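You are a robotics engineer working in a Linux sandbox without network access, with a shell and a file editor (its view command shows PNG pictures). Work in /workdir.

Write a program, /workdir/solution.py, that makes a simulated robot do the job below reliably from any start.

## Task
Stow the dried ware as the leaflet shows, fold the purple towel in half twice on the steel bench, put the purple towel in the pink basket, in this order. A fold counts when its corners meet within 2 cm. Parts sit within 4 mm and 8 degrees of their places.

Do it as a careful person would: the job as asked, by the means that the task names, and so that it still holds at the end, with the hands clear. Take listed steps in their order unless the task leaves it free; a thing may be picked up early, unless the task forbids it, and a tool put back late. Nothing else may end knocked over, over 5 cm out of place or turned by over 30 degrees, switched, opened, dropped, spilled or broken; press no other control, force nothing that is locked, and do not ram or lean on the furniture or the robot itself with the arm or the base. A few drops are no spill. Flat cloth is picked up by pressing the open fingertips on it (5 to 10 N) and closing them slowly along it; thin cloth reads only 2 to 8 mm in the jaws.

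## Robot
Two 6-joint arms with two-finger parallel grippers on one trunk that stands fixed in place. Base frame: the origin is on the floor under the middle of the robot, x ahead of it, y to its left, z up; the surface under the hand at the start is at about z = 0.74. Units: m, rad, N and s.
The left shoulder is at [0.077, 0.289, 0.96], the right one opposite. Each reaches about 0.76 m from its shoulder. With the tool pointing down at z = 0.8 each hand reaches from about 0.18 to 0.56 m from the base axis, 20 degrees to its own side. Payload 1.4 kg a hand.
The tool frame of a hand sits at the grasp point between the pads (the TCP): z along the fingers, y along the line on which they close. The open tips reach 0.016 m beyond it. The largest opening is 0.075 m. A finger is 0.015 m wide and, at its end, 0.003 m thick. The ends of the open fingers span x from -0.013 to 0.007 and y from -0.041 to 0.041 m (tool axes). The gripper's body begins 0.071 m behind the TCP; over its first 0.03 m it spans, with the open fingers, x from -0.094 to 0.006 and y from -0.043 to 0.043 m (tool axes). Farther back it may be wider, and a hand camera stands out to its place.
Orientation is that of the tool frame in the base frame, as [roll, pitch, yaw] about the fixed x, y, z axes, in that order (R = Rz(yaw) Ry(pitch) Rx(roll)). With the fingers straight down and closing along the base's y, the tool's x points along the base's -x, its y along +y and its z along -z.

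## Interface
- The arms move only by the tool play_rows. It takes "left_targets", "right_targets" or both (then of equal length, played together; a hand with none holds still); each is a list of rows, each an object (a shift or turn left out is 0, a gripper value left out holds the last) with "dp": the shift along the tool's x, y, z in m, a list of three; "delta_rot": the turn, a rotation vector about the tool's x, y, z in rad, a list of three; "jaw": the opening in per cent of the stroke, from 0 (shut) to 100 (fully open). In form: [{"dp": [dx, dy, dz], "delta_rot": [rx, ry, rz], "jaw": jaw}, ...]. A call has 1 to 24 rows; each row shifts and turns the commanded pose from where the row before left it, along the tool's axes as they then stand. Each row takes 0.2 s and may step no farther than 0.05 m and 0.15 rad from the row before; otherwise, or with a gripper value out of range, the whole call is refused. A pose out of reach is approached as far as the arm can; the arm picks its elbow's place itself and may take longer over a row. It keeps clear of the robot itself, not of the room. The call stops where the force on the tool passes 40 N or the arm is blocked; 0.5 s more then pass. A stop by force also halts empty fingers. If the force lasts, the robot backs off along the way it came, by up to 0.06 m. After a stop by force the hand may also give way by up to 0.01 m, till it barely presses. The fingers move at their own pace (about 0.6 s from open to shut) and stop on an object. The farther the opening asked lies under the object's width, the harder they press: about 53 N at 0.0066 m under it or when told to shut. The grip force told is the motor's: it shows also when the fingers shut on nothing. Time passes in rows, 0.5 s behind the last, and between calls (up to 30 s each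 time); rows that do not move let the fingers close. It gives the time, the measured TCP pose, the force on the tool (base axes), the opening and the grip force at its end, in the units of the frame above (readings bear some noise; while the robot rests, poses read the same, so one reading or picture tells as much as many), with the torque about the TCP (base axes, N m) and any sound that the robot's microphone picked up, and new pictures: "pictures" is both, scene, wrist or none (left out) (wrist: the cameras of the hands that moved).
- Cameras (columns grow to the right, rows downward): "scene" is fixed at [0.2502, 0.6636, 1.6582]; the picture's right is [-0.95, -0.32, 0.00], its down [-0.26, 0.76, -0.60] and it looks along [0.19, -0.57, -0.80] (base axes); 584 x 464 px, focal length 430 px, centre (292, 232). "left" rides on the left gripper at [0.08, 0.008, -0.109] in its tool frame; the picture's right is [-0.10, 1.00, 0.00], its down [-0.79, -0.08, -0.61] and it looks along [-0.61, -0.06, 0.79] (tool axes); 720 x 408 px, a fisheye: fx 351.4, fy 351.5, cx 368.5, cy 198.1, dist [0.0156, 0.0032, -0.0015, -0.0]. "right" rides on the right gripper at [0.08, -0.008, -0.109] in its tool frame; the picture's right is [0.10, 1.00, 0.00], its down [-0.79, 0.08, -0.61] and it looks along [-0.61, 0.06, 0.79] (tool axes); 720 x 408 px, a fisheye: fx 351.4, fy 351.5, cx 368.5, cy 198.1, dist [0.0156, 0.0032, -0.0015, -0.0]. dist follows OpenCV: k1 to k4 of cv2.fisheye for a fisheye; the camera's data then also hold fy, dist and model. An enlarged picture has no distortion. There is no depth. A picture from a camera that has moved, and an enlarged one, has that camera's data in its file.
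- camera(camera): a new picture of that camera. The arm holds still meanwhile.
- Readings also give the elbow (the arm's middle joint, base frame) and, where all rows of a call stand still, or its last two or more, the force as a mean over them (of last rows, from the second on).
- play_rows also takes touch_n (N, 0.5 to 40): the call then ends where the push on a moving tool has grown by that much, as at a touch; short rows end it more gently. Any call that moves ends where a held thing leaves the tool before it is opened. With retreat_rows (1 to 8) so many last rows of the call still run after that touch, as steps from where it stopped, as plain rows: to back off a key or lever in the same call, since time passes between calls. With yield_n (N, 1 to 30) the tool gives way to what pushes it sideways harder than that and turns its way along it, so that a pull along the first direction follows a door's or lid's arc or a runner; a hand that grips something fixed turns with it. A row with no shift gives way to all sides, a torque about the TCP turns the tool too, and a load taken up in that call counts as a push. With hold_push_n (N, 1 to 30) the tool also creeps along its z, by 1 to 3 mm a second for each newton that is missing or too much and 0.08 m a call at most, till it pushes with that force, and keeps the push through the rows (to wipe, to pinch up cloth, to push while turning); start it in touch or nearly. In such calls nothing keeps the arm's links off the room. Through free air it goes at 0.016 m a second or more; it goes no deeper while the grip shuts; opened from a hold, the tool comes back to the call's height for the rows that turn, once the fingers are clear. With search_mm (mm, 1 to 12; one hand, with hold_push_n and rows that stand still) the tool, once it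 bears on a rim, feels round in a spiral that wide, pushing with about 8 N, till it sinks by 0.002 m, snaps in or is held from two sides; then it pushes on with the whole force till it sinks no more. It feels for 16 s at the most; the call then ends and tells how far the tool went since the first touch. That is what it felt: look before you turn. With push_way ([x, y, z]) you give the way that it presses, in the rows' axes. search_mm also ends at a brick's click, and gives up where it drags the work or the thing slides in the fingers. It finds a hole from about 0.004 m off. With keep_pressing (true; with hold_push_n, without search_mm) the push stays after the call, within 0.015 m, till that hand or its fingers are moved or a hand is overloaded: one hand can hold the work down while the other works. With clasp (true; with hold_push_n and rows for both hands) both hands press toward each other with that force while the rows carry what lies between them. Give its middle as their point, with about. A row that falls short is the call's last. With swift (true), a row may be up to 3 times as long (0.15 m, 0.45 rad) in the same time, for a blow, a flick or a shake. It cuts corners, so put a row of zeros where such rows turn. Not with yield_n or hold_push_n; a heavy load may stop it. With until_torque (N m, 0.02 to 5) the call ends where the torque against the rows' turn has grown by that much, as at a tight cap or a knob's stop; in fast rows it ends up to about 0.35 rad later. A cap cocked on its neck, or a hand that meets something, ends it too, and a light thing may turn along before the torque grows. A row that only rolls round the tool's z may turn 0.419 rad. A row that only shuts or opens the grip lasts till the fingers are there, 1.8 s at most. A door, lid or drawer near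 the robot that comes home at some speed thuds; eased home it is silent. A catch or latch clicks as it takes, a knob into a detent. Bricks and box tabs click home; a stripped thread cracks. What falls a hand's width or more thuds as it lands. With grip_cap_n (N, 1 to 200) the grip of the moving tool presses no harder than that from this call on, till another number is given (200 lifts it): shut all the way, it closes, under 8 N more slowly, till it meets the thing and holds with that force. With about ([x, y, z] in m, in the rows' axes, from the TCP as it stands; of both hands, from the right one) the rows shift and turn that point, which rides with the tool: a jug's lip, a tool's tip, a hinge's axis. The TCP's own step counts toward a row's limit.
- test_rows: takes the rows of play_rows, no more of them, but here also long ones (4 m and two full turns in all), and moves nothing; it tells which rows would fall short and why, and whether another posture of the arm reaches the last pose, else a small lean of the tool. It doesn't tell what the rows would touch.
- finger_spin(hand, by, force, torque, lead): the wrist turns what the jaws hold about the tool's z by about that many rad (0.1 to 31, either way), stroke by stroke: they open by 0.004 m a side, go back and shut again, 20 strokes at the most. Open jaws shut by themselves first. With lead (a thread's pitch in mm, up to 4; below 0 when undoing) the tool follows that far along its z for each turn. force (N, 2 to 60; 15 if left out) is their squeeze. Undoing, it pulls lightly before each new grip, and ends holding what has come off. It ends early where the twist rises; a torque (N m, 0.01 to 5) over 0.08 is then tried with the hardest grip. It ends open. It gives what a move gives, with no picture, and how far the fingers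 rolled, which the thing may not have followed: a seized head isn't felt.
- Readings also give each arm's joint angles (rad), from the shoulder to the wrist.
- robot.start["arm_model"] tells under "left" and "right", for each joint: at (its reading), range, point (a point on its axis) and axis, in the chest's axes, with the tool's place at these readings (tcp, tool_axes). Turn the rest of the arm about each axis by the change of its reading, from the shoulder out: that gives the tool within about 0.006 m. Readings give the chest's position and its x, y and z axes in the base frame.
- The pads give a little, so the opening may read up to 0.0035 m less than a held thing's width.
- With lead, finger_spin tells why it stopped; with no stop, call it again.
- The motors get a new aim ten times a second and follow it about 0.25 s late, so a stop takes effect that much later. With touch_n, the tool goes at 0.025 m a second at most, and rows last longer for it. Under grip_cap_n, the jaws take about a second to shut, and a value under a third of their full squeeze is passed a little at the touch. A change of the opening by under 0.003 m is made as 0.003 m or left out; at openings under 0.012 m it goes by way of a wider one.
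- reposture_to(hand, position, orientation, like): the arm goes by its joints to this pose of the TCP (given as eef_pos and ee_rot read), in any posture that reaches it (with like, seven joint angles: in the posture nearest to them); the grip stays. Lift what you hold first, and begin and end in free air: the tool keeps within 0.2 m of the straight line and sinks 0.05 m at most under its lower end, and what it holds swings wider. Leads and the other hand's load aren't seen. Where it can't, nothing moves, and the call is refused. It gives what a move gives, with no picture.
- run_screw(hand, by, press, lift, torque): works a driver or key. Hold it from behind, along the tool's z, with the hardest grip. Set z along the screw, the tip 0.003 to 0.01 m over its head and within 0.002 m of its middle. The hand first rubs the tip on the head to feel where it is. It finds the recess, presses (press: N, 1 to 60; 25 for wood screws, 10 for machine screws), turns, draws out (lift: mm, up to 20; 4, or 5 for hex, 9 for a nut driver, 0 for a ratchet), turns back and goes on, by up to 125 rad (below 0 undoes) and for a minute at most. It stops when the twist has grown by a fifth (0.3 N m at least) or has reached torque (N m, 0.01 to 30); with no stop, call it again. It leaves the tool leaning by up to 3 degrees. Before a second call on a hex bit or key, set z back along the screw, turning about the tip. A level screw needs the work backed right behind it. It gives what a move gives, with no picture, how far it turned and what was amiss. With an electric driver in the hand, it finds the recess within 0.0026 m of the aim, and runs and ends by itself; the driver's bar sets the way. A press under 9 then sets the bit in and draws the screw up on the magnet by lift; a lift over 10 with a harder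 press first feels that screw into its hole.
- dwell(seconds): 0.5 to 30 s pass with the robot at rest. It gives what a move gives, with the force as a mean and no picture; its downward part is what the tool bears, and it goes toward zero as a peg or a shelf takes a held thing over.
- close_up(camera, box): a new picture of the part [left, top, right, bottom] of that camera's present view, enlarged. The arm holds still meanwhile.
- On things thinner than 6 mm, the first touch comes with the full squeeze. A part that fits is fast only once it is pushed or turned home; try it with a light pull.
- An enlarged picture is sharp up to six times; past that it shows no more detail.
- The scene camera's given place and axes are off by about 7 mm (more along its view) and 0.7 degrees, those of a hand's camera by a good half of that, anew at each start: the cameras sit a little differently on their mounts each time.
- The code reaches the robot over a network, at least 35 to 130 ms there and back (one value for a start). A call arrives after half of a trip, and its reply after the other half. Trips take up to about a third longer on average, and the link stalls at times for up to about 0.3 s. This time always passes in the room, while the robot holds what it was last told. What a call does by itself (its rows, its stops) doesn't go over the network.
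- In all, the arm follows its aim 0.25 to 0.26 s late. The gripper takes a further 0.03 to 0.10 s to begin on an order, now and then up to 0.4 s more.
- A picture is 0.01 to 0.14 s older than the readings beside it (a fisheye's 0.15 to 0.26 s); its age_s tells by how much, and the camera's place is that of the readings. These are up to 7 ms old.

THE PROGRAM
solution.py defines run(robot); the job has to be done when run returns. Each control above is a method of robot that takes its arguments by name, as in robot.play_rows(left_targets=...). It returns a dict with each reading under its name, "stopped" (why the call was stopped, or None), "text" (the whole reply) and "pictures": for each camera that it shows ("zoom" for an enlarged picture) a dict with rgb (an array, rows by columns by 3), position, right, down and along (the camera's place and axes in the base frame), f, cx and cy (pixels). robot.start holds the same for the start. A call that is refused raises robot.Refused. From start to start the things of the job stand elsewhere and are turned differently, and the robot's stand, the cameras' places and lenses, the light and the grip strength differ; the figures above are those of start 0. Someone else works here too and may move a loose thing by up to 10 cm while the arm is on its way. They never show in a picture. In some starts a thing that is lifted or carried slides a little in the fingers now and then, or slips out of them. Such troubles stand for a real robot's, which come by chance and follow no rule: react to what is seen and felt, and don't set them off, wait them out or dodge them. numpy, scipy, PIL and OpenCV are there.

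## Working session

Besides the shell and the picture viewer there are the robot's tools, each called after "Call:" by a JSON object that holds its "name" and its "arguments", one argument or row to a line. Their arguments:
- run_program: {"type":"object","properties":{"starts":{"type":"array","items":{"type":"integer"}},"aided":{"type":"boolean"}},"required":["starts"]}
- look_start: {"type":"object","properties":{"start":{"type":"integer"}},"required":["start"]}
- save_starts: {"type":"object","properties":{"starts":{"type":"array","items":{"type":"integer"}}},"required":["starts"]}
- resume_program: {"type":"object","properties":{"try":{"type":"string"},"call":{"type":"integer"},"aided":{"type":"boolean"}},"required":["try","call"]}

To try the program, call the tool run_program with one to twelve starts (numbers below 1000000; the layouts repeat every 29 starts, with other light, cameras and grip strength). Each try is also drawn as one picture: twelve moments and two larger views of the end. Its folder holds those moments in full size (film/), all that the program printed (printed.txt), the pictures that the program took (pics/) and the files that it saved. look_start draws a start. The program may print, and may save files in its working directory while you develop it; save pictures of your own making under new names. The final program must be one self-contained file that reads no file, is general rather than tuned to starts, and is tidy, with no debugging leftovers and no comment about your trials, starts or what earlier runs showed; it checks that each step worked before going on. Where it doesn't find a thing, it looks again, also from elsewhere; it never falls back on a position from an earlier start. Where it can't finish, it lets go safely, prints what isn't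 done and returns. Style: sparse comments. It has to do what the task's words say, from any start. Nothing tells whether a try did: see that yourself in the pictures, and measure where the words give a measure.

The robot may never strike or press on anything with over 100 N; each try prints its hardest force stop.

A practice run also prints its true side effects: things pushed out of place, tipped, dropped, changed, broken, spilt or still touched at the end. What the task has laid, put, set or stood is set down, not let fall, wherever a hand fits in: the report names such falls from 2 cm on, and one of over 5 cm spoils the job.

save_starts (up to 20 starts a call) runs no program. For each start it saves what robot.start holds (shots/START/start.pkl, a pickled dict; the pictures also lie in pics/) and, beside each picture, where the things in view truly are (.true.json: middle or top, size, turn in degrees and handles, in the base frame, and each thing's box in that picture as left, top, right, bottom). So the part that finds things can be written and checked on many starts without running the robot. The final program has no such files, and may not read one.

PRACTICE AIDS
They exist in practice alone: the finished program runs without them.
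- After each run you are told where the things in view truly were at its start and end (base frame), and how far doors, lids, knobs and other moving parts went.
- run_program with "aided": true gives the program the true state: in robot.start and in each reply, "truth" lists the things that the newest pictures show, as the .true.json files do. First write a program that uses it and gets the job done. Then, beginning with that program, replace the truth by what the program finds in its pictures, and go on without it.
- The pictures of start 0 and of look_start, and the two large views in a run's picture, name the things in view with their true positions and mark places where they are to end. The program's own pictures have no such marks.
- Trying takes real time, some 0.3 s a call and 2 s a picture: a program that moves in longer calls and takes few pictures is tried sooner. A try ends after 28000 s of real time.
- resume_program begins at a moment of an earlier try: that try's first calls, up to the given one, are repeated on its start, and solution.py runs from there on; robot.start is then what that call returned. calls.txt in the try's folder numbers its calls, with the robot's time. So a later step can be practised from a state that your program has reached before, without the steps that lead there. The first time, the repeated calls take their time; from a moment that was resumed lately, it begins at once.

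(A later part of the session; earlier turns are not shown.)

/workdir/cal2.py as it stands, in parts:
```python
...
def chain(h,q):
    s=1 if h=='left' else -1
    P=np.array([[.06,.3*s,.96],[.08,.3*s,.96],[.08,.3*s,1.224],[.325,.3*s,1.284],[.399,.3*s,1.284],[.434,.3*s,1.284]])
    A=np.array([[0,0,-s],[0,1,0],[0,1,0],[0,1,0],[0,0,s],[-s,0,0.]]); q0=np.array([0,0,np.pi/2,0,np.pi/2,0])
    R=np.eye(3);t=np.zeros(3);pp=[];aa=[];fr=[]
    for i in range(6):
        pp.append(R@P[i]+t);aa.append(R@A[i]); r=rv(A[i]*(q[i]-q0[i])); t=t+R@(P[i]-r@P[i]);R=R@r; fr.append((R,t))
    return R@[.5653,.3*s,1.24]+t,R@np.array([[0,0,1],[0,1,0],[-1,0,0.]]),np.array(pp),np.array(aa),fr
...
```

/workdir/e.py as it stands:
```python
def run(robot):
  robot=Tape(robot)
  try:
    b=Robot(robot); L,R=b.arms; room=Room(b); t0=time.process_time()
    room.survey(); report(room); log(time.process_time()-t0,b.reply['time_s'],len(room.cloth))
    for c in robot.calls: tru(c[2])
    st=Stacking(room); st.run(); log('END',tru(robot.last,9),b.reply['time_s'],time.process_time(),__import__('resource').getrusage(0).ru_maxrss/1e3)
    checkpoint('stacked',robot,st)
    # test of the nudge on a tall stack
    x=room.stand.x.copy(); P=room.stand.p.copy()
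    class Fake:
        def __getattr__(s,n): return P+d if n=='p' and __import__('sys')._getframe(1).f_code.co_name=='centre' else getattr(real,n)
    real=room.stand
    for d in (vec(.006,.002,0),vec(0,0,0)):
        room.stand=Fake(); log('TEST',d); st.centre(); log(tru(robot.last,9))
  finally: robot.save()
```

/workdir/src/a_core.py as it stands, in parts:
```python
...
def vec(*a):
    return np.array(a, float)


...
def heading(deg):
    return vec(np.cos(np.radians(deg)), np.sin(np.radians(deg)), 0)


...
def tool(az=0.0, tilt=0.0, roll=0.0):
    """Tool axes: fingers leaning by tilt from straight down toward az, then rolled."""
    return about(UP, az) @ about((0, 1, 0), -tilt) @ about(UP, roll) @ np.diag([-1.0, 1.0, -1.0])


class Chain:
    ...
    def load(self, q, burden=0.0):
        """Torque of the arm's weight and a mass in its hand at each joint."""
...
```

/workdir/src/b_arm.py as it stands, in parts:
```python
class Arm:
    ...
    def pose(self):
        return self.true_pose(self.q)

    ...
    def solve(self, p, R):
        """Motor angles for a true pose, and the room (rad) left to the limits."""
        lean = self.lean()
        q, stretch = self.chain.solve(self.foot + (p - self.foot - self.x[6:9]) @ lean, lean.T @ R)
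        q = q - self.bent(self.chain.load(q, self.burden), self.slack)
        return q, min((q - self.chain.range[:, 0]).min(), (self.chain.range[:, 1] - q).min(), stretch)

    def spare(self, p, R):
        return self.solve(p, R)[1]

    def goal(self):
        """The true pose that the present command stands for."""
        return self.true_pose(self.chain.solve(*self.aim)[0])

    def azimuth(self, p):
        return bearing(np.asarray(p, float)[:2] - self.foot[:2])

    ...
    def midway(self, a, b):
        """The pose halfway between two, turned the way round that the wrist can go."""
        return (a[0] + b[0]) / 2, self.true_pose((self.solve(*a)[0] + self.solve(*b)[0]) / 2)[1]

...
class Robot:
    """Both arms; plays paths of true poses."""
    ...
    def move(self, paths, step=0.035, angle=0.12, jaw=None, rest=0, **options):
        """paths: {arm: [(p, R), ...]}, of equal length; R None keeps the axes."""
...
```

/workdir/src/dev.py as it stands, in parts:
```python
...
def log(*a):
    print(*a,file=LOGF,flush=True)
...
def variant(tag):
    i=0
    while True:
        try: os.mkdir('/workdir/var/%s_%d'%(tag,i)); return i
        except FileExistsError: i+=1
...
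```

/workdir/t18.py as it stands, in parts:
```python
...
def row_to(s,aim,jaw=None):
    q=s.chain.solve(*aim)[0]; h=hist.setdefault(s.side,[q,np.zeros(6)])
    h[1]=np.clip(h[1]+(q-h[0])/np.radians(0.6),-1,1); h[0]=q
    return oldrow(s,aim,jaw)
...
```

```bash
cd /workdir && cat src/d_room.py; cat off.py; cat mk.sh mont.py; ls runs/018_start6 runs/018_start6/pics
```

```text
WARE = {BOWL: BOWLS, LARGE_BASIN: 1, SMALL_BASIN: 1}
SURE = {BOWL: 0.62, SMALL_BASIN: 0.42, LARGE_BASIN: 0.42}
CLEAR = {BOWL: 0.47, SMALL_BASIN: 0.21, LARGE_BASIN: 0.21, LADLE: 0.25}
STANDING, ASKEW = vec(0.004, 0.004, 0.001, 0.015, 0.015, 1e-5), vec(0.004, 0.004, 0.005, 0.08, 0.08, 1e-5)


def hand_points(p, R, gap):
    """Points on a hand's outside: those of the fingers, and those of its body and camera."""
    finger = np.array([[0, 3, 16], [6, 7, -12], [-22, 5, -12], [8, 17, -40], [-38, 12, -40], [8, 24, -68], [-50, 22, -68]]) * 1e-3
    body = [(x, y, z) for x in (0.006, -0.045, -0.094) for y in (-0.05, 0, 0.05) for z in (-0.07, -0.11)]
    body += [(x, y, z) for x in (0.05, 0.098) for y in (-0.024, 0.024) for z in (-0.095, -0.135)]
    body += [(x, y, z) for x in (-0.005, -0.085) for y in (-0.04, 0.04) for z in (-0.17, -0.24)]
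    fingers = np.concatenate([(finger + vec(0, gap / 2, 0)) * (1, s, 1) for s in (1, -1)])
    return p + fingers @ R.T, p + np.array(body) @ R.T


class Room:
    """What the cameras have shown: things that stand still serve as landmarks for the arms' calibration."""

    def __init__(self, body):
        self.body, self.robot = body, body.robot
        self.views, self.things = [], []
        self.fixed, self.stand, self.left_bound = 0, None, np.inf
        self.cloth = np.zeros((0, 2))

    def all_of(self, kind):
        return [t for t in self.things if t.kind is kind]

    def snap(self, arm):
        return View(self.robot.camera(camera=arm.side)["pictures"][arm.side], arm)

    def mark(self, view, reach, others=()):
        others = [*self.things, *others]
        for thing in self.things:
            view.marks.pop(thing, None)
            if thing.landmark and np.linalg.norm(thing.p - view.p) < 0.8:
                marks, count = view.trace(thing, reach, others)
                close = (np.abs(view.misfit(thing, marks)[0]) < 0.5 * reach).sum()
                if close >= max(8, 0.45 * count):
                    view.marks[thing] = marks

    def take_in(self, view, doubt=0.02, others=()):
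        """Adds a picture: finds where it was taken from, and improves the calibration by it."""
        view.align([t for t in self.things if t.landmark and np.linalg.norm(t.p - view.p) < 0.8], [*self.things, *others], doubt)
        self.mark(view, 3, others)
        for old in self.views[:-3] if self.fixed else ():
            old.shed()
        self.views = self.views[:self.fixed] + self.views[self.fixed:][-30:] + [view]
        adjust(self.views, (30, 10, 3, 1) if doubt > 0.03 else (6, 2))
        self.mark(view, 2, others)
        adjust(self.views, (1,))
        view.arm.slack = view.x
        return view

    def look(self, arm, others=()):
        return self.take_in(self.snap(arm), others=others)

    def locate(self, view, kind, around, span=0.14):
        """A vessel that is not on the list, at or near a place, as this picture shows it; or None."""
        seen = Thing(kind, around, spread=STANDING)
        if view.polish(seen, self.things) > CLEAR[kind] and seen.tilt < 3.5 and self.free(seen.p, 0.09):
            return seen
        for _, guess in view.spot(kind, at(around, BENCH + 0.01), span, LOOSE, self.things, heights=(0.01, 0.01), most=5):
            seen = Thing(kind, guess.p, guess.R, ASKEW)
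            if self.free(seen.p, 0.09) and view.polish(seen, self.things) > CLEAR[kind]:
                return seen
        return None

    def ground(self, p, radius):
        """The height of the flat support under a disc; None if the disc lies over an edge or the towel."""
        if len(self.cloth) and np.linalg.norm(self.cloth - p[:2], axis=1).min() < radius + 0.015:
            return None
        plates = [(t, vec(0, 0, 0), vec(0.17, 0.16), TRAY_FLOOR) for t in self.all_of(TRAY)]
        for thing, middle, half, z in [*plates, (self.stand, vec(0, -0.1245, 0), vec(0.098, 0.2225), BENCH + 0.005)]:
            beyond = (np.abs((p - thing.p) @ thing.R - middle)[:2] - half).max()
            if beyond < radius + 0.004:
                return z if beyond < -radius - 0.012 else None
        return BENCH

    def clearance(self, points, skip=()):
        """About how far the nearest of these points stays from the bench and what stands on it."""
        gaps = [points[:, 2] - BENCH - 0.008, np.maximum(points[:, 0] - 0.11, np.abs(points[:, 1]) - 0.24),
                self.left_bound - points[:, 1]]
        for thing in self.things:
            if thing.kind.radius and thing not in skip:
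                gaps.append(np.maximum(np.linalg.norm((points - thing.p)[:, :2], axis=1) - thing.kind.radius,
                                       points[:, 2] - thing.p[2] - thing.kind.height))
        local = (points - self.stand.p) @ self.stand.R
        for a, b in (*POSTS, RAIL, *PEGS):
            t = ((local - a) @ (b - a) / ((b - a) @ (b - a))).clip(0, 1)
            gaps.append(np.linalg.norm(local - a - t[:, None] * (b - a), axis=1) - 0.015)
        return np.min(gaps)

    def find_fingers(self, view):
        """The fingers' outline tells how the camera sits on its mount."""
        arm, fingers = view.arm, Thing(FINGERS, np.zeros(3))
        fingers.outline = finger_outline(view.gap)
        if not any(v.arm is arm for v in self.views):
            trials = grid(*[(0.0135, 0.0015)] * 3)
            arm.x[11:14] -= trials[view.votes(fingers, trials, 2).argmax(), :3] @ view.hand[1]
            view.update()
        view.marks[fingers] = view.trace(fingers, 3)[0]
        view.mask()

    def explore(self, view):
        """Takes in a picture of an arm that is not calibrated yet, and the bowls that it shows."""
        count = sum(v.arm is view.arm and len(v.marks) > 1 for v in self.views)
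        self.find_fingers(view)
        if count:
            self.take_in(view, (0.08, 0.06, 0.045)[min(count, 3) - 1])
        else:
            self.views.append(view)
        if len(self.all_of(BOWL)) < BOWLS or not count:
            for share, seen in view.spot(BOWL, at(view.p + 0.25 * view.R[:, 2], TRAY_FLOOR), 0.35, LOOSE, self.things,
                                         step=0.008, heights=(0.02, 0.02)):
                if share > 0.87 and np.linalg.norm(seen.p - view.p) < 0.5 and self.free(seen.p, 0.11):
                    self.things.append(Thing(BOWL, at(seen.p, TRAY_FLOOR)))
                    view.marks[self.things[-1]] = view.trace(seen, 2, self.things)[0]
            adjust(self.views, (30, 10, 3, 1))
        view.maps = {}
        return [t for t in view.marks if t.kind is BOWL]

    def free(self, places, room):
        out = np.ones(np.shape(places)[:-1], bool)
        for thing in self.things:
            if thing.kind.discs:
                out &= np.linalg.norm((places - thing.p)[..., :2], axis=-1) > room
        return out

    def vote(self, views, kind, around, span, step=0.006, turns=None, R=None, room=0.0):
        """The best place for a thing by several pictures, fitted to them; with its agreement."""
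        thing = Thing(kind, at(around, kind.foot), R, ROUND if turns is None else ON_BENCH)
        trials = grid((span[0], step), (span[1], step), None, None, None, turns)
        trials = trials[self.free(thing.p + trials[:, :3], room)]
        places, score = thing.p + trials[:, :3], np.zeros(len(trials))
        for view in views:
            near = np.linalg.norm(places - view.p, axis=1) < 0.6
            near &= view.sees(view.project(places), -1000 * np.abs(kind.outline[:, :2]).max())
            if near.any():
                score[near] += np.maximum(view.votes(thing, trials[near], 4, 32) - 0.25, 0)
        best = 0.0, np.zeros(6)
        for _ in range(3):
            thing.x = thing.mean = trials[score.argmax()]
            score[np.linalg.norm(trials[:, :2] - thing.x[:2], axis=1) < 2.5 * step] = 0
            best = max(best, (self.refit(views, thing), thing.x), key=lambda f: f[0])
        share, thing.x = best
        thing.mean = thing.x * (1, 1, 0, 0, 0, 1)
        return thing, share

    def refit(self, views, thing, reaches=(10, 6, 3, 2)):
        """Fits one thing to several pictures; gives the share of its visible outline that agrees."""
        views = [v for v in views if np.linalg.norm(thing.p - v.p) < 0.6]
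        for reach in reaches:
            traced = [(v, v.trace(thing, reach, self.things)[0]) for v in views]
            for _ in range(2):
                sums = [v.normal_equations(thing, marks, 0.6 * reach) for v, marks in traced]
                A, b = sum(s[0] for s in sums) + np.zeros((6, 6)), sum(s[1] for s in sums) + np.zeros(6)
                T = thing.twists * thing.spread
                thing.x = thing.x - thing.spread * np.linalg.solve(
                    T.T @ A @ T + np.eye(6), T.T @ b + (thing.x - thing.mean) / thing.spread)
        return self.agreement(views, thing)

    def agreement(self, views, thing):
        shares = np.array([v.agreement(thing, self.things) for v in views if np.linalg.norm(thing.p - v.p) < 0.6] + [(0, 0.1)])
        return shares[:, 0] @ shares[:, 1] / max(shares[:, 1].sum(), 0.6)

    def forget(self, thing):
        self.things.remove(thing)
        for view in self.views:
            view.marks.pop(thing, None)

    def take_stock(self):
        """Drops what was wrongly taken for a bowl, and seeks missing ware in the pictures so far."""
        for bowl in self.all_of(BOWL):
            if self.agreement(self.views, bowl) < 0.45:
                self.forget(bowl)
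        for kind, count in WARE.items():
            while len(self.all_of(kind)) < count and self.seek(kind, (0.4, -0.1), (0.26, 0.66), SURE[kind], room=0.115):
                pass
        return all(len(self.all_of(kind)) >= count for kind, count in WARE.items())

    def settle(self):
        for reach in (3, 2):
            for view in self.views:
                self.mark(view, reach)
            adjust(self.views, (reach / 2,) * 2)

    def vantage(self, arm, target, R, distance=0.3, above=20):
        """A hand's pose from which its camera sees the target just over the fingertips."""
        ray = vec(-np.sin(np.radians(38 - above)), 0, np.cos(np.radians(38 - above)))
        return target - R @ (arm.mount[0] + distance * ray), R

    def seek(self, kind, around, span, least, views=None, **search):
        """Adds a thing if the pictures so far show it clearly."""
        thing, share = self.vote(views or self.views, kind, around, span, **search)
        if share < least:
            return None
        self.things.append(thing)
        self.settle()
        return thing

    def ware_middle(self, arm):
        places = [t.p for t in self.things if t.kind.discs and t.p[1] * arm.sign > 0]
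        return at(np.mean(places, axis=0), BENCH + 0.04) if places else None

    def tour(self, poses):
        self.body.move({arm: [pose] for arm, pose in poses.items()}, rest=3, jaw=OPEN)
        for arm in poses:
            self.explore(self.snap(arm))

    def survey(self):
        """Finds the ware, the trays and the stand, and calibrates both arms on them."""
        left, right = arms = self.body.arms
        for places in (((0.25, 0.24), (0.22, -0.46)), ((0.3, 0.33), (0.2, -0.58)), ((0.3, 0.15), (0.3, -0.35))):
            poses = {arm: (at(p, 0.98), tool()) for arm, p in zip(arms, places) if self.ware_middle(arm) is None}
            if poses:
                self.tour(poses)
        if any(self.ware_middle(arm) is None for arm in arms):
            raise GiveUp("no bowls were found")
        for tilt, roll, distance in ((22, -75, 0.29), (8, 35, 0.33), (20, -20, 0.3)):
            middles = {arm: self.ware_middle(arm) for arm in arms}
            self.tour({arm: self.vantage(arm, p, tool(arm.azimuth(p), tilt, roll * arm.sign), distance)
                       for arm, p in middles.items()})
            self.take_stock()
        for arm in arms:
            self.seek(TRAY, self.ware_middle(arm), (0.12, 0.12), 0.6, [v for v in self.views if v.arm is arm],
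                      step=0.008, turns=(0.2, 0.05))
        middle = (self.ware_middle(left)[1] + self.ware_middle(right)[1]) / 2
        self.tour({arm: (vec(0.37, middle + 0.17 * arm.sign, 0.96), tool(-20 * arm.sign, 15)) for arm in arms})
        ring, share = self.vote(self.views[-4:], RING, (0.6, middle), (0.15, 0.3), room=0.12)
        if share < 0.5:
            raise GiveUp("the stand was not found")
        self.stand = self.seek(STAND, ring.p, (0.003, 0.003), 0.3, step=0.003, turns=(0.3, 0.01))
        self.fixed = len(self.views)
        self.left_bound = max(t.p[1] for t in self.all_of(BOWL)) + 0.095
        cloth = np.concatenate([v.on_level(np.argwhere(purple(v.rgb)[::4, ::4])[:, ::-1] * 4, BENCH + 0.01)[:, :2]
                                for v in self.views[-2:]])
        self.cloth = cloth[np.linalg.norm(cloth - np.median(cloth, axis=0), axis=1) < 0.22] if len(cloth) else cloth
import glob
for f in sorted(glob.glob('/workdir/src/[a-h]_*.py')): exec(compile(open(f).read(),f,'exec'))
import pickle,sys,json,os,time,io
exec(open('/workdir/src/dev.py').read().replace("open('log.txt','w')","sys.stdout if os.environ.get('LOG') else io.StringIO()"))
from mont import mont
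np.set_printoptions(precision=4,suppress=True,linewidth=200)
class Fake:
    def __init__(s,n): s.start=pickle.load(open(f'/workdir/shots/{n}/start.pkl','rb')) if isinstance(n,int) else n
def truth(n):
    T={}
    for f in glob.glob(f'/workdir/shots/{n%29}/**/*.true.json',recursive=True):
        t=json.load(open(f))
        for o in (t if isinstance(t,list) else t['things']): T[(o['name'],tuple(o.get('centre',o.get('top'))))]=o
    return list(T.values())
def stand_xy(n): return vec(*[t for t in truth(n) if 'stand' in t['name']][0]['centre'][:2],0)
def true_things(n):
    S=stand_xy(n); o=[]
    for k,ps in ((BOWL,[(-245,391),(-356,492),(-356,290),(-134,492),(-134,290),(-355,-487)]),(LARGE_BASIN,[(-173,-451)]),(SMALL_BASIN,[(-330,-314)]),(TRAY,[(-245,391),(-245,-389)])):
        for p in ps: o.append(Thing(k,S+at(vec(*p)/1000,k.foot),spread=vec(4e-4,4e-4,2e-4,1e-5,1e-5,1e-5)))
    return o
def rect(cam,o,e1,e2,w,h,res,grid=0.02,gamma=0.7):
    "image of the plane o+e1*s+e2*t; s right, t down"
    s,t=np.meshgrid((np.arange(int(w/res))+.5)*res,(np.arange(int(h/res))+.5)*res)
    P=vec(*o)+s[...,None]*vec(*e1)+t[...,None]*vec(*e2); u=cam.project(P)
    im=sample(cam.rgb,u)[...,::-1]*cam.sees(u)[...,None]; im=np.ascontiguousarray((255*(im/255.)**gamma).astype(np.uint8))
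    if grid:
        for a in np.arange(0,w,grid):
            for c in np.arange(0,h,grid): cv2.circle(im,(int(a/res),int(c/res)),1,(0,255,255) if abs(a/grid%5)>.01 or abs(c/grid%5)>.01 else (0,0,255),-1)
    return im
def draw(cam,P,col=(0,255,0),im=None,r=1,gamma=0.7,k=1):
    if im is None:
        im=np.ascontiguousarray((255*(cam.rgb[...,::-1]/255.)**gamma).astype(np.uint8))
        if k!=1: im=cv2.resize(im,None,fx=k,fy=k,interpolation=cv2.INTER_CUBIC)
    U=np.atleast_2d(P); U=cam.project(U) if U.shape[-1]==3 else U
    for u in U.reshape(-1,2)*k:
        if np.all(np.abs(u)<5000): cv2.circle(im,(int((u[0]-.5)*16),int((u[1]-.5)*16)),int(r*16),col,-1,cv2.LINE_AA,4)
    return im
def show(v,things=None,k=1,r=.8):
    im=draw(v,np.zeros((0,2)),k=k)
    for t in (v.marks if things is None else things):
        draw(v,v.edges(t,t.outline)[0],(0,0,255),im,r,k=k)
        if t in v.marks: draw(v,v.marks[t][1],(0,255,0),im,r,k=k)
    return im
def old_views(start):
    "views of run 005, with the old calibration"
    out,st=pickle.load(open(f'/workdir/runs/005_start{start}/cal.pkl','rb')); b=Robot(Fake(st)); C=pickle.load(open('/workdir/cals.pkl','rb')); V=[]
    for a in b.arms: c=C[(start,a.side)]; a.x=np.r_[c[:9],0,0,c[9:]]
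    for h,rep in out:
        a=getattr(b,h); cam=Camera(rep['pictures'][h]); R=cam.R@a.mount[1].T; q=a.chain.solve(cam.p-R@a.mount[0],R)[0]
        a.reply=dict(st); a.reply[h+'_joint angles']=np.insert(q,2,0); V.append(View(rep['pictures'][h],a))
    return b,V
class Replay:
    "serves the recorded replies in order"
    def __init__(s,run): s.start,s.calls=pickle.load(open(f'/workdir/runs/{run}/tape.pkl','rb')); s.i=0; s.Refused=RuntimeError; s.run=run
    def full(s,i):
        r=s.calls[i][2]; P={}
        for c,p in r.get('pictures',{}).items():
            f=sorted(glob.glob(f'/workdir/runs/{s.run}/pics/*_{c}.png'))
            if p['rgb'] is None:
                n=sum(c in x[2].get('pictures',{}) for x in s.calls[i:]); p=dict(p,rgb=cv2.imread(f[-n])[...,::-1].copy())
            P[c]=p
        return dict(r,pictures=P)
    def __getattr__(s,name):
        def f(**k):
            while s.calls[s.i][0]!=name: s.i+=1
            s.i+=1; s.last=s.full(s.i-1); return s.last
        return f
def tape_views(run,b=None,only=None):
    r=Replay(run); b=b or Robot(r); V=[]
    for i,(name,k,rep) in enumerate(r.calls):
        if 'left_eef_pos' in rep: b.take(rep)
        if name in('camera','close_up') and k['camera']!='scene' and (not only or only(i)):
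            rep=r.full(i)
            v=View(next(iter(rep['pictures'].values())),getattr(b,k['camera'])); v.truth=rep.get('truth'); v.call=i; v.reply=b.reply; V.append(v)
    return b,V
#!/bin/bash
# dev build: core + dev helpers + e.py
cat src/[a-h]_*.py src/dev.py ${1:-e.py} > solution.py; python3 -m py_compile solution.py
import sys, cv2, numpy as np
def mont(files, cols, scale=1.0, labels=None, gamma=1.0):
    ims=[]
    for i,f in enumerate(files):
        im=cv2.imread(f) if isinstance(f,str) else f.copy()
        if gamma!=1: im=(255*(im/255.)**gamma).astype(np.uint8)
        if scale!=1: im=cv2.resize(im,None,fx=scale,fy=scale,interpolation=cv2.INTER_AREA if scale<1 else cv2.INTER_CUBIC)
        lab=labels[i] if labels else (f[-30:] if isinstance(f,str) else str(i))
        cv2.putText(im,lab,(3,14),0,0.45,(0,255,255),1)
        ims.append(im)
    h=max(i.shape[0] for i in ims); w=max(i.shape[1] for i in ims)
    rows=(len(ims)+cols-1)//cols
    out=np.zeros((rows*h,cols*w,3),np.uint8)
    for k,i in enumerate(ims): out[k//cols*h:k//cols*h+i.shape[0],k%cols*w:k%cols*w+i.shape[1]]=i
    return out
if __name__=='__main__':
    cv2.imwrite(sys.argv[1],mont(sys.argv[4:],int(sys.argv[2]),float(sys.argv[3])))
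runs/018_start6:
calls.txt
film
film.png
log.txt
pics
printed.txt
shots.pkl
solution.py
tape.pkl

runs/018_start6/pics:
000_left.json
000_left.png
000_right.json
000_right.png
000_scene.json
000_scene.png
002_left.json
002_left.png
003_right.json
003_right.png
006_left.json
006_left.png
007_right.json
007_right.png
010_left.json
010_left.png
011_right.json
011_right.png
013_left.json
013_left.png
014_right.json
014_right.png
017_left.json
017_left.png
018_right.json
018_right.png
020_left.json
020_left.png
021_right.json
021_right.png
023_zoom.json
023_zoom.png
030_zoom.json
030_zoom.png
034_zoom.json
034_zoom.png
037_zoom.json
037_zoom.png
042_left.json
042_left.png
043_right.json
043_right.png
044_zoom.json
044_zoom.png
```

```bash
cd /workdir && cat src/e_ware.py
```

```text
# For a pinch on the rim: its radius and height, the slope of the wall, how deep the tips go, and the mass.
PINCH = {BOWL: (0.0595, 0.053, 22, 0.009, 0.2),
         SMALL_BASIN: (0.0745, 0.05, 42, 0.02, 0.1),
         LARGE_BASIN: (0.0885, 0.056, 42, 0.024, 0.15)}
ORDER = [LARGE_BASIN, SMALL_BASIN] + [BOWL] * BOWLS
SEATS = 0.008, 0.012, 0.016
BOWL_STEP = 0.0105
# Radius and height of the rim's inner edge, and of its outer one.
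RIMS = {BOWL: ((0.0575, 0.052), (0.061, 0.052)),
        SMALL_BASIN: ((0.0675, 0.0475), (0.079, 0.049)),
        LARGE_BASIN: ((0.0815, 0.053), (0.093, 0.0546))}
# How far a vessel, and a ladle, may have moved in the fingers: from the usual to a bad slide.
SLIPS = (((0.0015, 0.0012, 0.0015, 0.04, 0.04, 0.02), (0.003, 0.0015, 0.004, 0.12, 0.15, 0.03), (0.005, 0.002, 0.006, 0.12, 0.4, 0.05)),
         ((0.002, 0.0006, 0.0007, 0.03, 0.04, 0.01), (0.006, 0.001, 0.002, 0.08, 0.15, 0.03), (0.012, 0.001, 0.003, 0.15, 0.4, 0.05)))
AJAR, FORK = 0.032, 0.056
TRIES = 5


def upright(axis):
    """The least turn that makes an axis vertical."""
    return turn(unit(np.cross(axis, UP)) * np.arccos(np.clip(axis[2], -1, 1)))


def limited(v, most):
    return v * min(1, most / (np.linalg.norm(v) + 1e-12))


def pinch_pose(thing, azimuth, side, lean):
    """The hand's pose for a pinch on the rim of a vessel."""
    radius, height, slope, depth, _ = PINCH[thing.kind]
    square = tool(azimuth + 180, slope, 90 * side)
    R = square @ about((0, 1, 0), lean)
    p = radius * heading(azimuth) + height * UP + depth * square[:, 2] - TIP * R[:, 2] + 0.003 * R[:, 0]
    tipped = upright(thing.R[:, 2]).T if thing.tilt > 2 else np.eye(3)
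    return thing.p + tipped @ p, tipped @ R


class Job:
    """What the steps share: the robot, the room and ways through it."""

    def __init__(self, room):
        self.room, self.body = room, room.body

    def other(self, arm):
        return self.body.left if arm is self.body.right else self.body.right

    def nearest_arm(self, p):
        return min(self.body.arms, key=lambda arm: dist(arm.foot, p))

    def travel(self, arm, p, R, over=0.9, **options):
        """Goes up, across and down to a pose."""
        start, R0 = arm.goal()
        path = [(at(start, over), R0)] if start[2] < over - 0.01 and dist(start, p) > 0.03 else []
        if p[2] < over - 0.01 and dist(start, p) > 0.03:
            path.append((at(p, over), R))
        self.body.move({arm: [*path, (p, R)]}, **options)

    def park(self, arm, **options):
        if dist(arm.p, (0.26, 0.33 * arm.sign)) > 0.02:
            self.travel(arm, vec(0.26, 0.33 * arm.sign, 0.97), tool(), 0.95, **options)

    def withdraw(self, arm):
        """Lets go where the hand is, and backs out along the fingers."""
        arm.burden, arm.aim = 0, arm.read_pose()
        with suppress(Again):
            self.body.grip([arm], min(arm.gap + 0.012, OPEN))
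        for way in (-0.04 * arm.R[:, 2], 0.04 * UP):
            with suppress(Again):
                self.body.shift(arm, way, step=0.012)

    def in_hand(self, arm, view, held):
        """The held thing (kind, place and axes in the hand), measured anew."""
        (p, R), (kind, offset, axes) = view.hand, held
        fits = []
        for spread, first in zip(SLIPS[kind is LADLE], (2500, 12000, 30000)):
            thing = Thing(kind, p + R @ offset, R @ axes, vec(*spread), (p + 0.01 * R[:, 2], R))
            fits.append((view.polish(thing, first=first) - 0.01 * len(fits), thing))
            if fits[-1][0] > CLEAR[kind] + 0.1 * (kind is LADLE):
                break
        clear, thing = max(fits, key=lambda f: f[0])
        log('   in hand', np.round([f[0] for f in fits], 2), (thing.x[:3] * 1e3).round(1), np.degrees(thing.x[3:]).round(1), 'tilt %.1f' % thing.tilt, arm.gap)
        if arm.gap < 0.0012 or clear < 0.6 * CLEAR[kind]:
            raise Again("it is not in the hand")
        return kind, R.T @ (thing.p - p), R.T @ thing.R

    def carried(self, arm, held):
        p, R = arm.pose
        return Thing(held[0], p + R @ held[1], R @ held[2])

    def view_of(self, arm, target, aside=0, distance=0.27):
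        """Takes the hand's camera to a place from which it sees a target."""
        self.park(self.other(arm))
        for tilt in range(10, 71, 10):
            p, R = self.room.vantage(arm, target, tool(arm.azimuth(target) + aside, tilt), distance)
            if self.ease(arm, p, R, OPEN) < 1:
                self.travel(arm, p, R, 0.93, jaw=OPEN, rest=3)
                return self.room.look(arm)
        return None

    def ease(self, arm, p, R, gap, skip=(), back=0.0, spare=0.06):
        """How well a pose suits: 0 is best, above 1 it cannot be taken."""
        reach = min(arm.spare(p, R), arm.spare(p + back * UP, R))
        if reach < spare:
            return 9.0
        fingers, body = hand_points(p, R, gap)
        room = min(self.room.clearance(fingers, skip), self.room.clearance(body) - 0.004)
        inner = dist(p - 0.2 * R[:, 2], arm.foot)
        if room < 0.002 or inner < 0.13:
            return 9.0
        return 0.35 * max(0, 1 - reach / 0.3) + 0.4 * max(0, 1 - room / 0.015) + 0.2 * max(0, 1 - inner / 0.2)


class Stacking(Job):
    """Nests the basins and bowls on the stand's ring."""

    def __init__(self, room):
        super().__init__(room)
        self.stack = []
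        self.last_seen = room.stand.p

    def seat(self):
        """Where the foot of the next vessel belongs."""
        axis, level = self.room.stand.p, len(self.stack)
        if level < 3:
            return at(axis, BENCH + SEATS[level])
        top = self.stack[-1].p
        z = 0.7 * top[2] + 0.3 * (BENCH + SEATS[2] + BOWL_STEP * (level - 3))
        return at(top + limited(at(axis - top, 0), 0.0015), z + BOWL_STEP)

    def hover(self):
        return max([BENCH + 0.04] + [t.p[2] + t.kind.height for t in self.stack]) + 0.012

    def plan(self, arm, thing, seat):
        """The pinch that suits both the vessel's place and its seat; None if there is none."""
        seated, home, plans = Thing(thing.kind, seat), arm.azimuth(seat) + 180, []
        for side in (1, -1):
            for lean in (0, -12, -24, -36, -45):
                there = min(self.ease(arm, *pinch_pose(seated, home + a, side, lean), 0.02, self.stack,
                                      self.hover() - seat[2], 0.12) for a in range(-90, 91, 10))
                if there < 1:
                    here, azimuth = min((self.ease(arm, *pinch_pose(thing, a, side, lean), AJAR, [thing], 0.07), a)
                                        for a in range(0, 360, 10))
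                    plans.append((here + there + abs(lean) / 100, azimuth, side, lean))
        return min(plans)[1:] if plans and min(plans)[0] < 5 else None

    def spare_places(self, kind, near):
        """Free flat places for a vessel between the robot and the stand, the nearest first."""
        room, places = self.room, []
        for x in np.arange(0.27, room.stand.p[0] - 0.04, 0.02):
            for y in np.arange(-0.5, 0.3, 0.02) + room.stand.p[1]:
                z = room.ground(vec(x, y, 0), kind.discs[-1][0])
                if z and all(dist((x, y), t.p) > t.kind.radius + kind.radius + 0.02 for t in room.things if t.kind.discs):
                    places.append(vec(x, y, z))
        return sorted(places, key=lambda p: dist(p, near))

    def route(self, thing):
        """The arm that takes a vessel, and where to: its seat or, if that is too far, within the other arm's reach."""
        arm, seat = self.nearest_arm(thing.p), self.seat()
        for hand in (arm, self.other(arm)):
            if self.plan(hand, thing, seat):
                return hand, seat, True
        for place in self.spare_places(thing.kind, self.other(arm).foot)[:120:4]:
            if self.plan(arm, thing, place) and self.plan(self.other(arm), Thing(thing.kind, place), seat):
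                return arm, place, False
        raise GiveUp(f"a {thing.kind.name} is out of reach")

    def relocate(self, view, thing):
        """Replaces a listed vessel by what this picture shows of it."""
        self.room.forget(thing)
        self.last_seen = thing.p
        seen = self.room.locate(view, thing.kind, thing.p)
        if seen is None:
            raise Again("it is not where it was")
        self.room.things.append(seen)
        log('   moved %.1f tilt %.1f' % (1e3 * dist(seen.p, thing.p), seen.tilt))
        return seen

    def pick(self, arm, thing, seat):
        body, room = self.body, self.room
        for _ in range(4):
            pinch = self.plan(arm, thing, seat)
            log('plan', thing.kind.name, arm.side, pinch, body.reply['time_s'])
            if pinch is None:
                raise Again("there is no pinch for it")
            p, R = pinch_pose(thing, *pinch)
            self.travel(arm, p - 0.035 * R[:, 2] + 0.025 * UP, R, 0.88, jaw=AJAR, rest=3)
            before, thing = thing, self.relocate(room.look(arm), thing)
            if dist(before.p, thing.p) < 0.012:
                break
        p, R = pinch_pose(thing, *pinch)
        body.go(arm, p - 0.02 * R[:, 2], R, step=0.02, rest=3)
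        before, thing = thing, self.relocate(room.snap(arm), thing)
        if dist(before.p, thing.p) > 0.006:
            raise Again("it was moved")
        p, R = pinch_pose(thing, *pinch)
        body.trim(arm, p - 0.02 * R[:, 2], R, 0.002, 1)
        body.shift(arm, 0.02 * R[:, 2], step=0.008, rest=1)
        body.trim(arm, p, R, 0.001, 2)
        log('   miss', (R.T @ (arm.p - p) * 1e3).round(1))
        p, R = arm.pose
        room.forget(thing)
        body.grip([arm], 0.012, 2)
        body.grip([arm], 0)
        arm.burden = PINCH[thing.kind][4]
        body.shift(arm, 0.015 * UP, step=0.008, rest=3)
        return self.in_hand(arm, room.snap(arm), (thing.kind, R.T @ (thing.p - p), R.T @ thing.R))

    def holding(self, arm, held, centre, spin=0.0, R=None):
        """The hand's pose that holds the vessel upright at a place."""
        R = arm.R if R is None else R
        R = about(UP, spin) @ upright(R @ held[2][:, 2]) @ R
        return centre - R @ held[1], R

    def best_spin(self, arm, held, seat, high):
        cost, spin = min((self.ease(arm, *self.holding(arm, held, seat, s), 0.02, self.stack, high - seat[2], 0.02)
                          + abs(s) / 2000, s) for s in range(-180, 180, 4))
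        if cost > 5:
            raise Again("it sits badly in the hand")
        return spin

    def carry(self, arm, held, seat, high):
        """Brings a vessel over its seat, as low as the things on the way allow."""
        low = BENCH + 0.072
        first = self.holding(arm, held, at(self.carried(arm, held).p, low))
        last = self.holding(arm, held, at(seat, high), self.best_spin(arm, held, seat, high))
        before = last[0] - 0.1 * heading(arm.azimuth(seat)) * (high > low), last[1]
        middle = arm.midway(first, before)
        middle = self.holding(arm, held, at(middle[0] + middle[1] @ held[1], max(high, low)), R=middle[1])
        self.body.move({arm: [first, middle, before, last]}, step=0.03, angle=0.1, rest=3)
        return self.in_hand(arm, self.room.look(arm, [self.carried(arm, held)]), held)

    def set_down(self, arm, held, seat, nested):
        """Lets a vessel go just above its seat, where the outer finger is still clear of the rim below."""
        body, room, kind = self.body, self.room, held[0]
        away = unit(at(seat - arm.p, 0))
        tight = nested and kind is SMALL_BASIN
        seat = seat + (0.002 * UP + 0.0055 * away if tight else 0.003 * UP if nested and kind is BOWL else 0.0015 * UP)
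        p, R = self.holding(arm, held, seat + 0.007 * UP)
        body.trim(arm, at(p, arm.p[2]), R, 0.002, 1)
        body.shift(arm, (p[2] - arm.p[2]) * UP, step=0.012, rest=1)
        body.trim(arm, p, R, 0.001, 2)
        held = self.in_hand(arm, room.snap(arm), held)
        body.trim(arm, *self.holding(arm, held, seat), 0.001, 3)
        log('   near ', ((self.carried(arm, held).p - at(room.stand.p, BENCH)) * 1e3).round(1), arm.force, tru(body.reply))
        body.shift(arm, -0.002 * away, jaw=arm.gap + (0.0055 if tight else 0.012), rest=1)
        log('   open ', ((self.carried(arm, held).p - at(room.stand.p, BENCH)) * 1e3).round(1), arm.force, tru(body.reply))
        arm.burden = 0
        body.shift(arm, -(PINCH[kind][3] + 0.012) * arm.R[:, 2] - 0.005 * away * tight, step=0.006)
        log('   back ', 'away', away[:2].round(2), arm.force, tru(body.reply))
        body.shift(arm, 0.035 * UP - 0.005 * arm.R[:, 2], jaw=AJAR, rest=3)

    def measure(self, arm, kind, around, view=None):
        """The vessel that lies at a place in the stack, or None."""
        thing = Thing(kind, around, spread=vec(0.004, 0.004, 0.002, 0.03, 0.03, 1e-5) if kind is BOWL else STANDING)
        view = view or self.room.look(arm, [thing])
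        clear = view.polish(thing)
        log('   measure %.2f' % clear, ((thing.p - at(self.room.stand.p, BENCH)) * 1e3).round(1), 'tilt %.1f' % thing.tilt, tru(self.body.robot.last, 3), ''.join(t.kind.name[0] for t in view.marks))
        thing.landmark = False
        return thing if clear > 0.8 * CLEAR[kind] else None

    def look_at_ring(self, arm, tilt=24, roll=90):
        ring = self.room.stand.p
        self.park(self.other(arm))
        p = at(ring - 0.085 * heading(arm.azimuth(ring)), max(0.87, self.hover() + 0.045))
        self.travel(arm, *arm.leaned(p, tool(arm.azimuth(ring), tilt, roll), 0.1), jaw=AJAR, rest=3)
        return self.room.look(arm)

    def remeasure(self, arm):
        top = self.stack[-1]
        for hand in (arm, self.other(arm)):
            seen = self.measure(hand, top.kind, top.p, self.look_at_ring(hand))
            if seen:
                self.stack[-1] = self.room.things[self.room.things.index(top)] = seen
                return
        raise Again("the top of the stack is not seen")

    def nudge_pose(self, centre, kind, azimuth, tilt, pull):
        """The pose in which both open fingers just touch a vessel's near rim, from inside or outside."""
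        radius, height = RIMS[kind][not pull]
        x, y, z = (0.0064, 0.0041, 0.002) if pull else (-0.008, 0, 0.013)
        R = tool(azimuth, tilt)
        return centre + height * UP - np.sqrt(radius ** 2 - (FORK / 2 + y) ** 2) * heading(azimuth) - R @ vec(x, 0, z), R

    def centre(self):
        """Moves the top vessel to the middle: the two fingers, like a fork, pull or push its near rim."""
        body, top = self.body, self.stack[-1]
        goal, ways = at(self.room.stand.p, top.p[2]), []
        off = top.p - goal
        for arm in body.arms:
            for pull in (True,) if len(self.stack) in (2, 3) else (True, False):
                for aside in range(-45, 46, 15):
                    azimuth = arm.azimuth(goal) + aside
                    poses = [self.nudge_pose(goal, top.kind, azimuth, tilt, pull) for tilt in range(28, 46, 3)]
                    pose = next((pose for pose in poses if arm.spare(pose[0] + 0.012 * heading(azimuth) + 0.02 * UP, pose[1]) > 0.08), None)
                    back = heading(azimuth) * (1 if pull else -1)
                    if pose and self.ease(arm, *pose, FORK, self.stack) < 1:
                        ways.append((unit(off) @ back - abs(aside) / 400 + 0.1 * (dist(arm.p, goal) < 0.25), arm, pose, back))
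        score, arm, (p, R), back = max(ways, key=lambda w: w[0], default=(0, None, (0, 0), 0))
        if score < 0.4:
            return False
        log('   nudge', arm.side, back.round(2), np.degrees(np.arccos(-R[2, 2])).round())
        self.park(self.other(arm))
        start = p + off + 0.004 * back
        self.travel(arm, start + 0.025 * UP, R, max(0.9, self.hover() + 0.03), jaw=FORK, rest=3)
        self.room.look(arm)
        body.go(arm, start, R, step=0.01, rest=1)
        body.trim(arm, start, R, 0.001, 2)
        body.shift(arm, p - start, step=0.002, rest=1)
        body.trim(arm, p, R, 0.0007, 2)
        log('   nudged', ((arm.p - p) * 1e3).round(1), arm.force, tru(body.reply))
        body.move({arm: [(p + 0.006 * back + 0.003 * UP, R), (p + 0.008 * back + 0.03 * UP, R)]}, step=0.008)
        self.remeasure(arm)
        return True

    def learn_ring(self):
        """Looks at the empty ring from the postures in which the hands will work there."""
        left, right = self.body.arms
        for arm, tilt, roll in ((left, 24, -90), (left, 24, 90), (right, 24, -90), (right, 42, 90)):
            self.look_at_ring(arm, tilt, roll)
        self.room.fixed = len(self.room.views)

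    def add(self, thing):
        self.stack.append(thing)
        self.room.things.append(thing)

    def seek(self, kind):
        """Looks for a vessel that is not where it should be: on the stack, where it was last, then everywhere."""
        room, seat = self.room, self.seat()
        if dist(self.last_seen, seat) < 0.15:
            arm = self.nearest_arm(seat)
            seen = self.measure(arm, kind, seat, self.look_at_ring(arm))
            if seen and seen.p[2] > seat[2] - 0.005 and seen.tilt < 12:
                return self.add(seen)
        sweep = [vec(x, y + room.stand.p[1], BENCH) for x in (0.3, 0.52) for y in (-0.55, -0.3, -0.05, 0.2)]
        sweep.sort(key=lambda p: dist(p, self.last_seen))
        for place, aside in [(self.last_seen, 0), (self.last_seen, 40), *[(p, 0) for p in sweep]]:
            view = self.view_of(self.nearest_arm(place), at(place, BENCH + 0.04), aside)
            if view and (seen := room.locate(view, kind, at(place, BENCH), 0.25)):
                log('   found', seen.p, seen.tilt)
                return room.things.append(seen)
        raise GiveUp(f"a {kind.name} was not found")

    def loose(self, kind):
        return [t for t in self.room.all_of(kind) if t not in self.stack]

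    def put_back(self, arm):
        """After a mishap: lowers what may still be in the fingers till it stands, and lets go."""
        self.last_seen = at(arm.p, BENCH) if arm.burden else self.last_seen
        if arm.burden and arm.gap > 0.0012:
            with suppress(Again):
                self.body.shift(arm, (BENCH + 0.045 - arm.p[2]) * UP, step=0.005, touch_n=8)
        self.withdraw(arm)

    def take_one(self, kind):
        """One attempt to bring a vessel of this kind to the stack, or nearer to it."""
        room = self.room
        if len(self.loose(kind)) < ORDER[len(self.stack):].count(kind):
            return self.seek(kind)
        thing = min(self.loose(kind), key=lambda t: dist(t.p, room.stand.p))
        arm, seat, nested = self.route(thing)
        self.park(self.other(arm))
        try:
            held = self.pick(arm, thing, seat)
            held = self.carry(arm, held, seat, self.hover() if nested else BENCH + 0.072)
            self.set_down(arm, held, seat, nested)
        except Again:
            self.put_back(arm)
            raise
        self.last_seen = seat
        if nested:
            seen = self.measure(arm, kind, seat)
            if seen and seen.p[2] > seat[2] - 0.005:
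                self.add(seen)
        elif seen := room.locate(room.look(arm), kind, seat):
            room.things.append(seen)

    def is_true(self, within):
        return dist(self.stack[-1].p, self.room.stand.p) < within

    def run(self):
        self.learn_ring()
        for level, kind in enumerate(ORDER):
            nudges = 0
            for _ in range(3 * TRIES):
                try:
                    if len(self.stack) == level:
                        self.take_one(kind)
                        continue
                    nudges += 1
                    if nudges > 3 or self.is_true(0.0016 + 0.0004 * nudges + 0.0006 * (level > 3)) or not self.centre():
                        break
                except Again as why:
                    log('   AGAIN', why)
                    for arm in self.body.arms:
                        if arm.p[2] < 0.87:
                            self.withdraw(arm)
            if len(self.stack) == level:
                raise GiveUp(f"a {kind.name} could not be stacked")
```

```bash
cd /workdir && python3 mont.py v/a.png 3 0.8 runs/018_start6/pics/0{23,30,34,37,44}_zoom.png runs/018_start6/pics/042_left.png && python3 - <<'E'
import pickle
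for s in (0,4,6,9):
    st,calls=pickle.load(open(f'/workdir/runs/018_start{s}/tape.pkl','rb'))
    print(s,len(calls),calls[-1][2]['text'][:700])
E
```

```text
0 23 time_s: 41.8
left_eef_pos: [0.2322, -0.0585, 0.7632]
left_ee_rot: [3.126, -0.014, 1.536]
left_force: [-1.0, -0.3, 2.6]
left_mean force: [-0.28, 0.54, 8.09]
left_ft_torque: [0.01, 0.01, 0.03]
left_finger_gap: 0.0059
left_grip_force: 0.0
left_joint angles: [1.178, 0.867, 0.0, 1.475, 0.806, 1.59, -0.428]
left_elbow: [0.1448, 0.096, 1.131]
right_eef_pos: [0.2634, -0.2809, 0.7573]
right_ee_rot: [3.122, 0.03, 2.212]
right_force: [0.4, -0.5, 3.0]
right_mean force: [0.59, -1.35, 8.58]
right_ft_torque: [0.02, 0.03, 0.03]
right_finger_gap: 0.0043
right_grip_force: 0.1
right_joint angles: [-0.063, 0.272, 0.0, 2.562, 0.272, 1.581, 0.867]
right_elbow: [0.151, -0.3059, 1.214]
left joints allow a turn abou
4 20 time_s: 33.7
left_eef_pos: [0.2328, -0.1207, 0.808]
left_ee_rot: [-3.126, 0.086, 1.4]
left_force: [-0.9, 3.9, 0.8]
left_ft_torque: [0.03, 0.05, 0.02]
left_finger_gap: 0.0254
left_grip_force: 0.0
left_joint angles: [1.21, 0.939, 0.0, 1.133, 1.005, 1.513, -0.532]
left_elbow: [0.1419, 0.082, 1.1159]
left hand out of reach, approached as far as the arm can: row 14 (row 14: the arm would meet the robot's body; short by 0.008 m and 0.0 rad)
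right_eef_pos: [0.2725, -0.3223, 0.7919]
right_ee_rot: [-3.07, 0.018, 2.133]
right_force: [-0.2, 0.4, 1.4]
right_ft_torque: [0.02, 0.04, 0.05]
right_finger_gap: 0.0254
right_grip_force: 0.1
right_joint angles: [-0.206, 0.232, 0.0, 2.4, 0.55, 1.632, 0.805]
right
6 36 time_s: 69.7
left_eef_pos: [0.2381, 0.1048, 0.8283]
left_ee_rot: [-3.135, 0.06, 1.608]
left_force: [0.8, 0.3, 1.8]
left_ft_torque: [0.02, 0.0, 0.04]
left_finger_gap: 0.0302
left_grip_force: 0.1
left_joint angles: [0.902, 0.239, 0.0, 2.187, 0.672, 1.529, -0.63]
left_elbow: [0.111, 0.2349, 1.216]
right_eef_pos: [0.2324, -0.1454, 0.8361]
right_ee_rot: [3.107, -0.025, -1.846]
right_force: [2.2, 1.3, -0.4]
right_ft_torque: [-0.02, 0.01, -0.02]
right_finger_gap: 0.0304
right_grip_force: 0.0
right_joint angles: [0.806, 0.197, 0.0, 2.222, 0.761, 1.552, -0.489]
right_elbow: [0.1091, -0.2481, 1.2189]
right hand out of reach, approached as far as the arm can: row 9 (row 9: the arm would meet the other 
9 45 time_s: 96.9
left_eef_pos: [0.3411, -0.0923, 0.8328]
left_ee_rot: [-2.92, 0.401, 1.276]
left_force: [-3.8, 4.9, -0.4]
left_ft_torque: [0.03, -0.05, 0.02]
left_finger_gap: 0.0
left_grip_force: 39.2
left_joint angles: [0.867, 1.028, 0.0, 0.873, 1.215, 1.115, -1.038]
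left_elbow: [0.219, 0.112, 1.096]
right_eef_pos: [0.3554, -0.2174, 0.8402]
right_ee_rot: [-2.925, 0.059, 2.477]
right_force: [-3.2, -0.9, -0.3]
right_ft_torque: [0.0, -0.04, -0.02]
right_finger_gap: 0.0
right_grip_force: 39.3
right_joint angles: [0.255, 0.478, 0.0, 1.81, 0.99, 1.747, 0.939]
right_elbow: [0.197, -0.2639, 1.194]
right hand out of reach, approached as far as the arm can: row 8 (row 8: the arm would meet the other arm;
```

View /workdir/v/a.png

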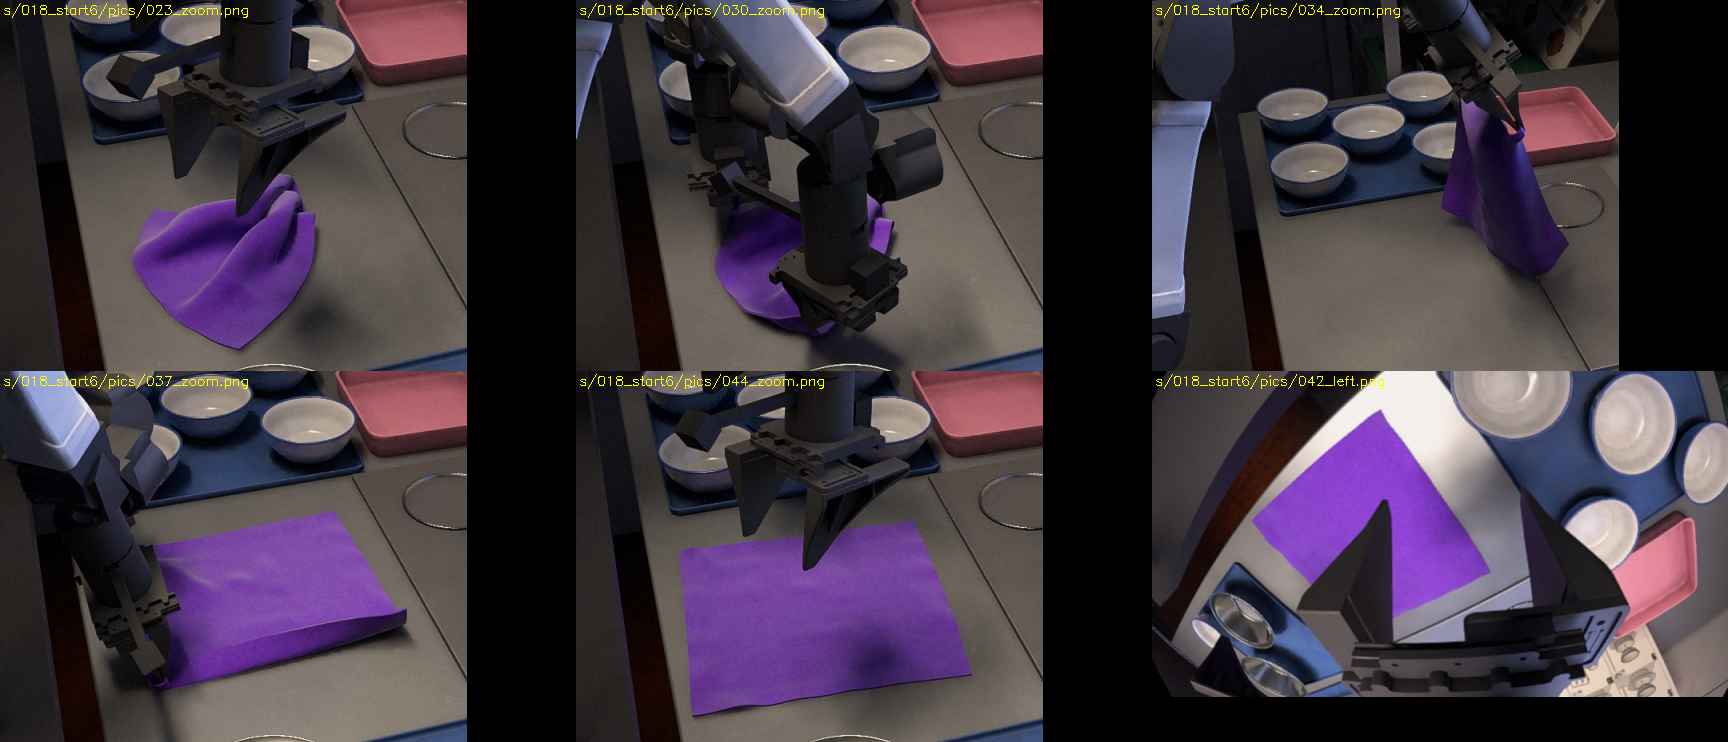

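```bash
cd /workdir && cat > e4.py <<'E'
def run(robot):
    b=Robot(robot); L,R=b.arms; D=[]; rng=np.random.default_rng(variant('e4a'))
    b.move({L:[(vec(.3,.3,.9),tool())],R:[(vec(.3,-.3,.9),tool())]},jaw=.03)
    def test(P):
        rows={}
        for a,poses in P.items():
            keep=a.aim; rows[a.side+'_targets']=[a.row_to(a.chain.pose(a.solve(*p)[0])) for p in poses]; a.aim=keep
        return robot.test_rows(**rows)
    t0=time.time()
    for i in range(700):
        if i%2:
            a=b.arms[rng.integers(2)]; p=vec(rng.uniform(.15,.3),a.sign*rng.uniform(-.22,.25),rng.choice([.756,.756,.82,.9])); R_=tool(a.azimuth(p)+rng.uniform(-100,100),rng.uniform(-10,30))
            P={a:(p,R_)}
        else:
            m=vec(rng.uniform(.22,.5),rng.uniform(-.15,.05),rng.choice([.756,.756,.82,.95])); h=rng.uniform(.05,.14)*heading(90+rng.normal()*20); P={}
            for a in b.arms: p=m+h*a.sign; P[a]=(p,tool(rng.choice([-90*a.sign,0,a.azimuth(p)+rng.uniform(-100,100)])+rng.normal()*8,rng.uniform(0,30)))
        if min(a.spare(*x) for a,x in P.items())<.05: continue
        try: r=test({a:[a.midway(a.goal(),x),x] for a,x in P.items()})
        except robot.Refused as e: log(e); continue
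        D.append(({a.side:(x,a.solve(*x)[0]) for a,x in P.items()},{k:v for k,v in r.items() if k!='pictures'}))
    log(time.time()-t0); pickle.dump(D,open('reach.pkl','wb'))
E
./mk.sh e4.py
```

```text
(no output)
```

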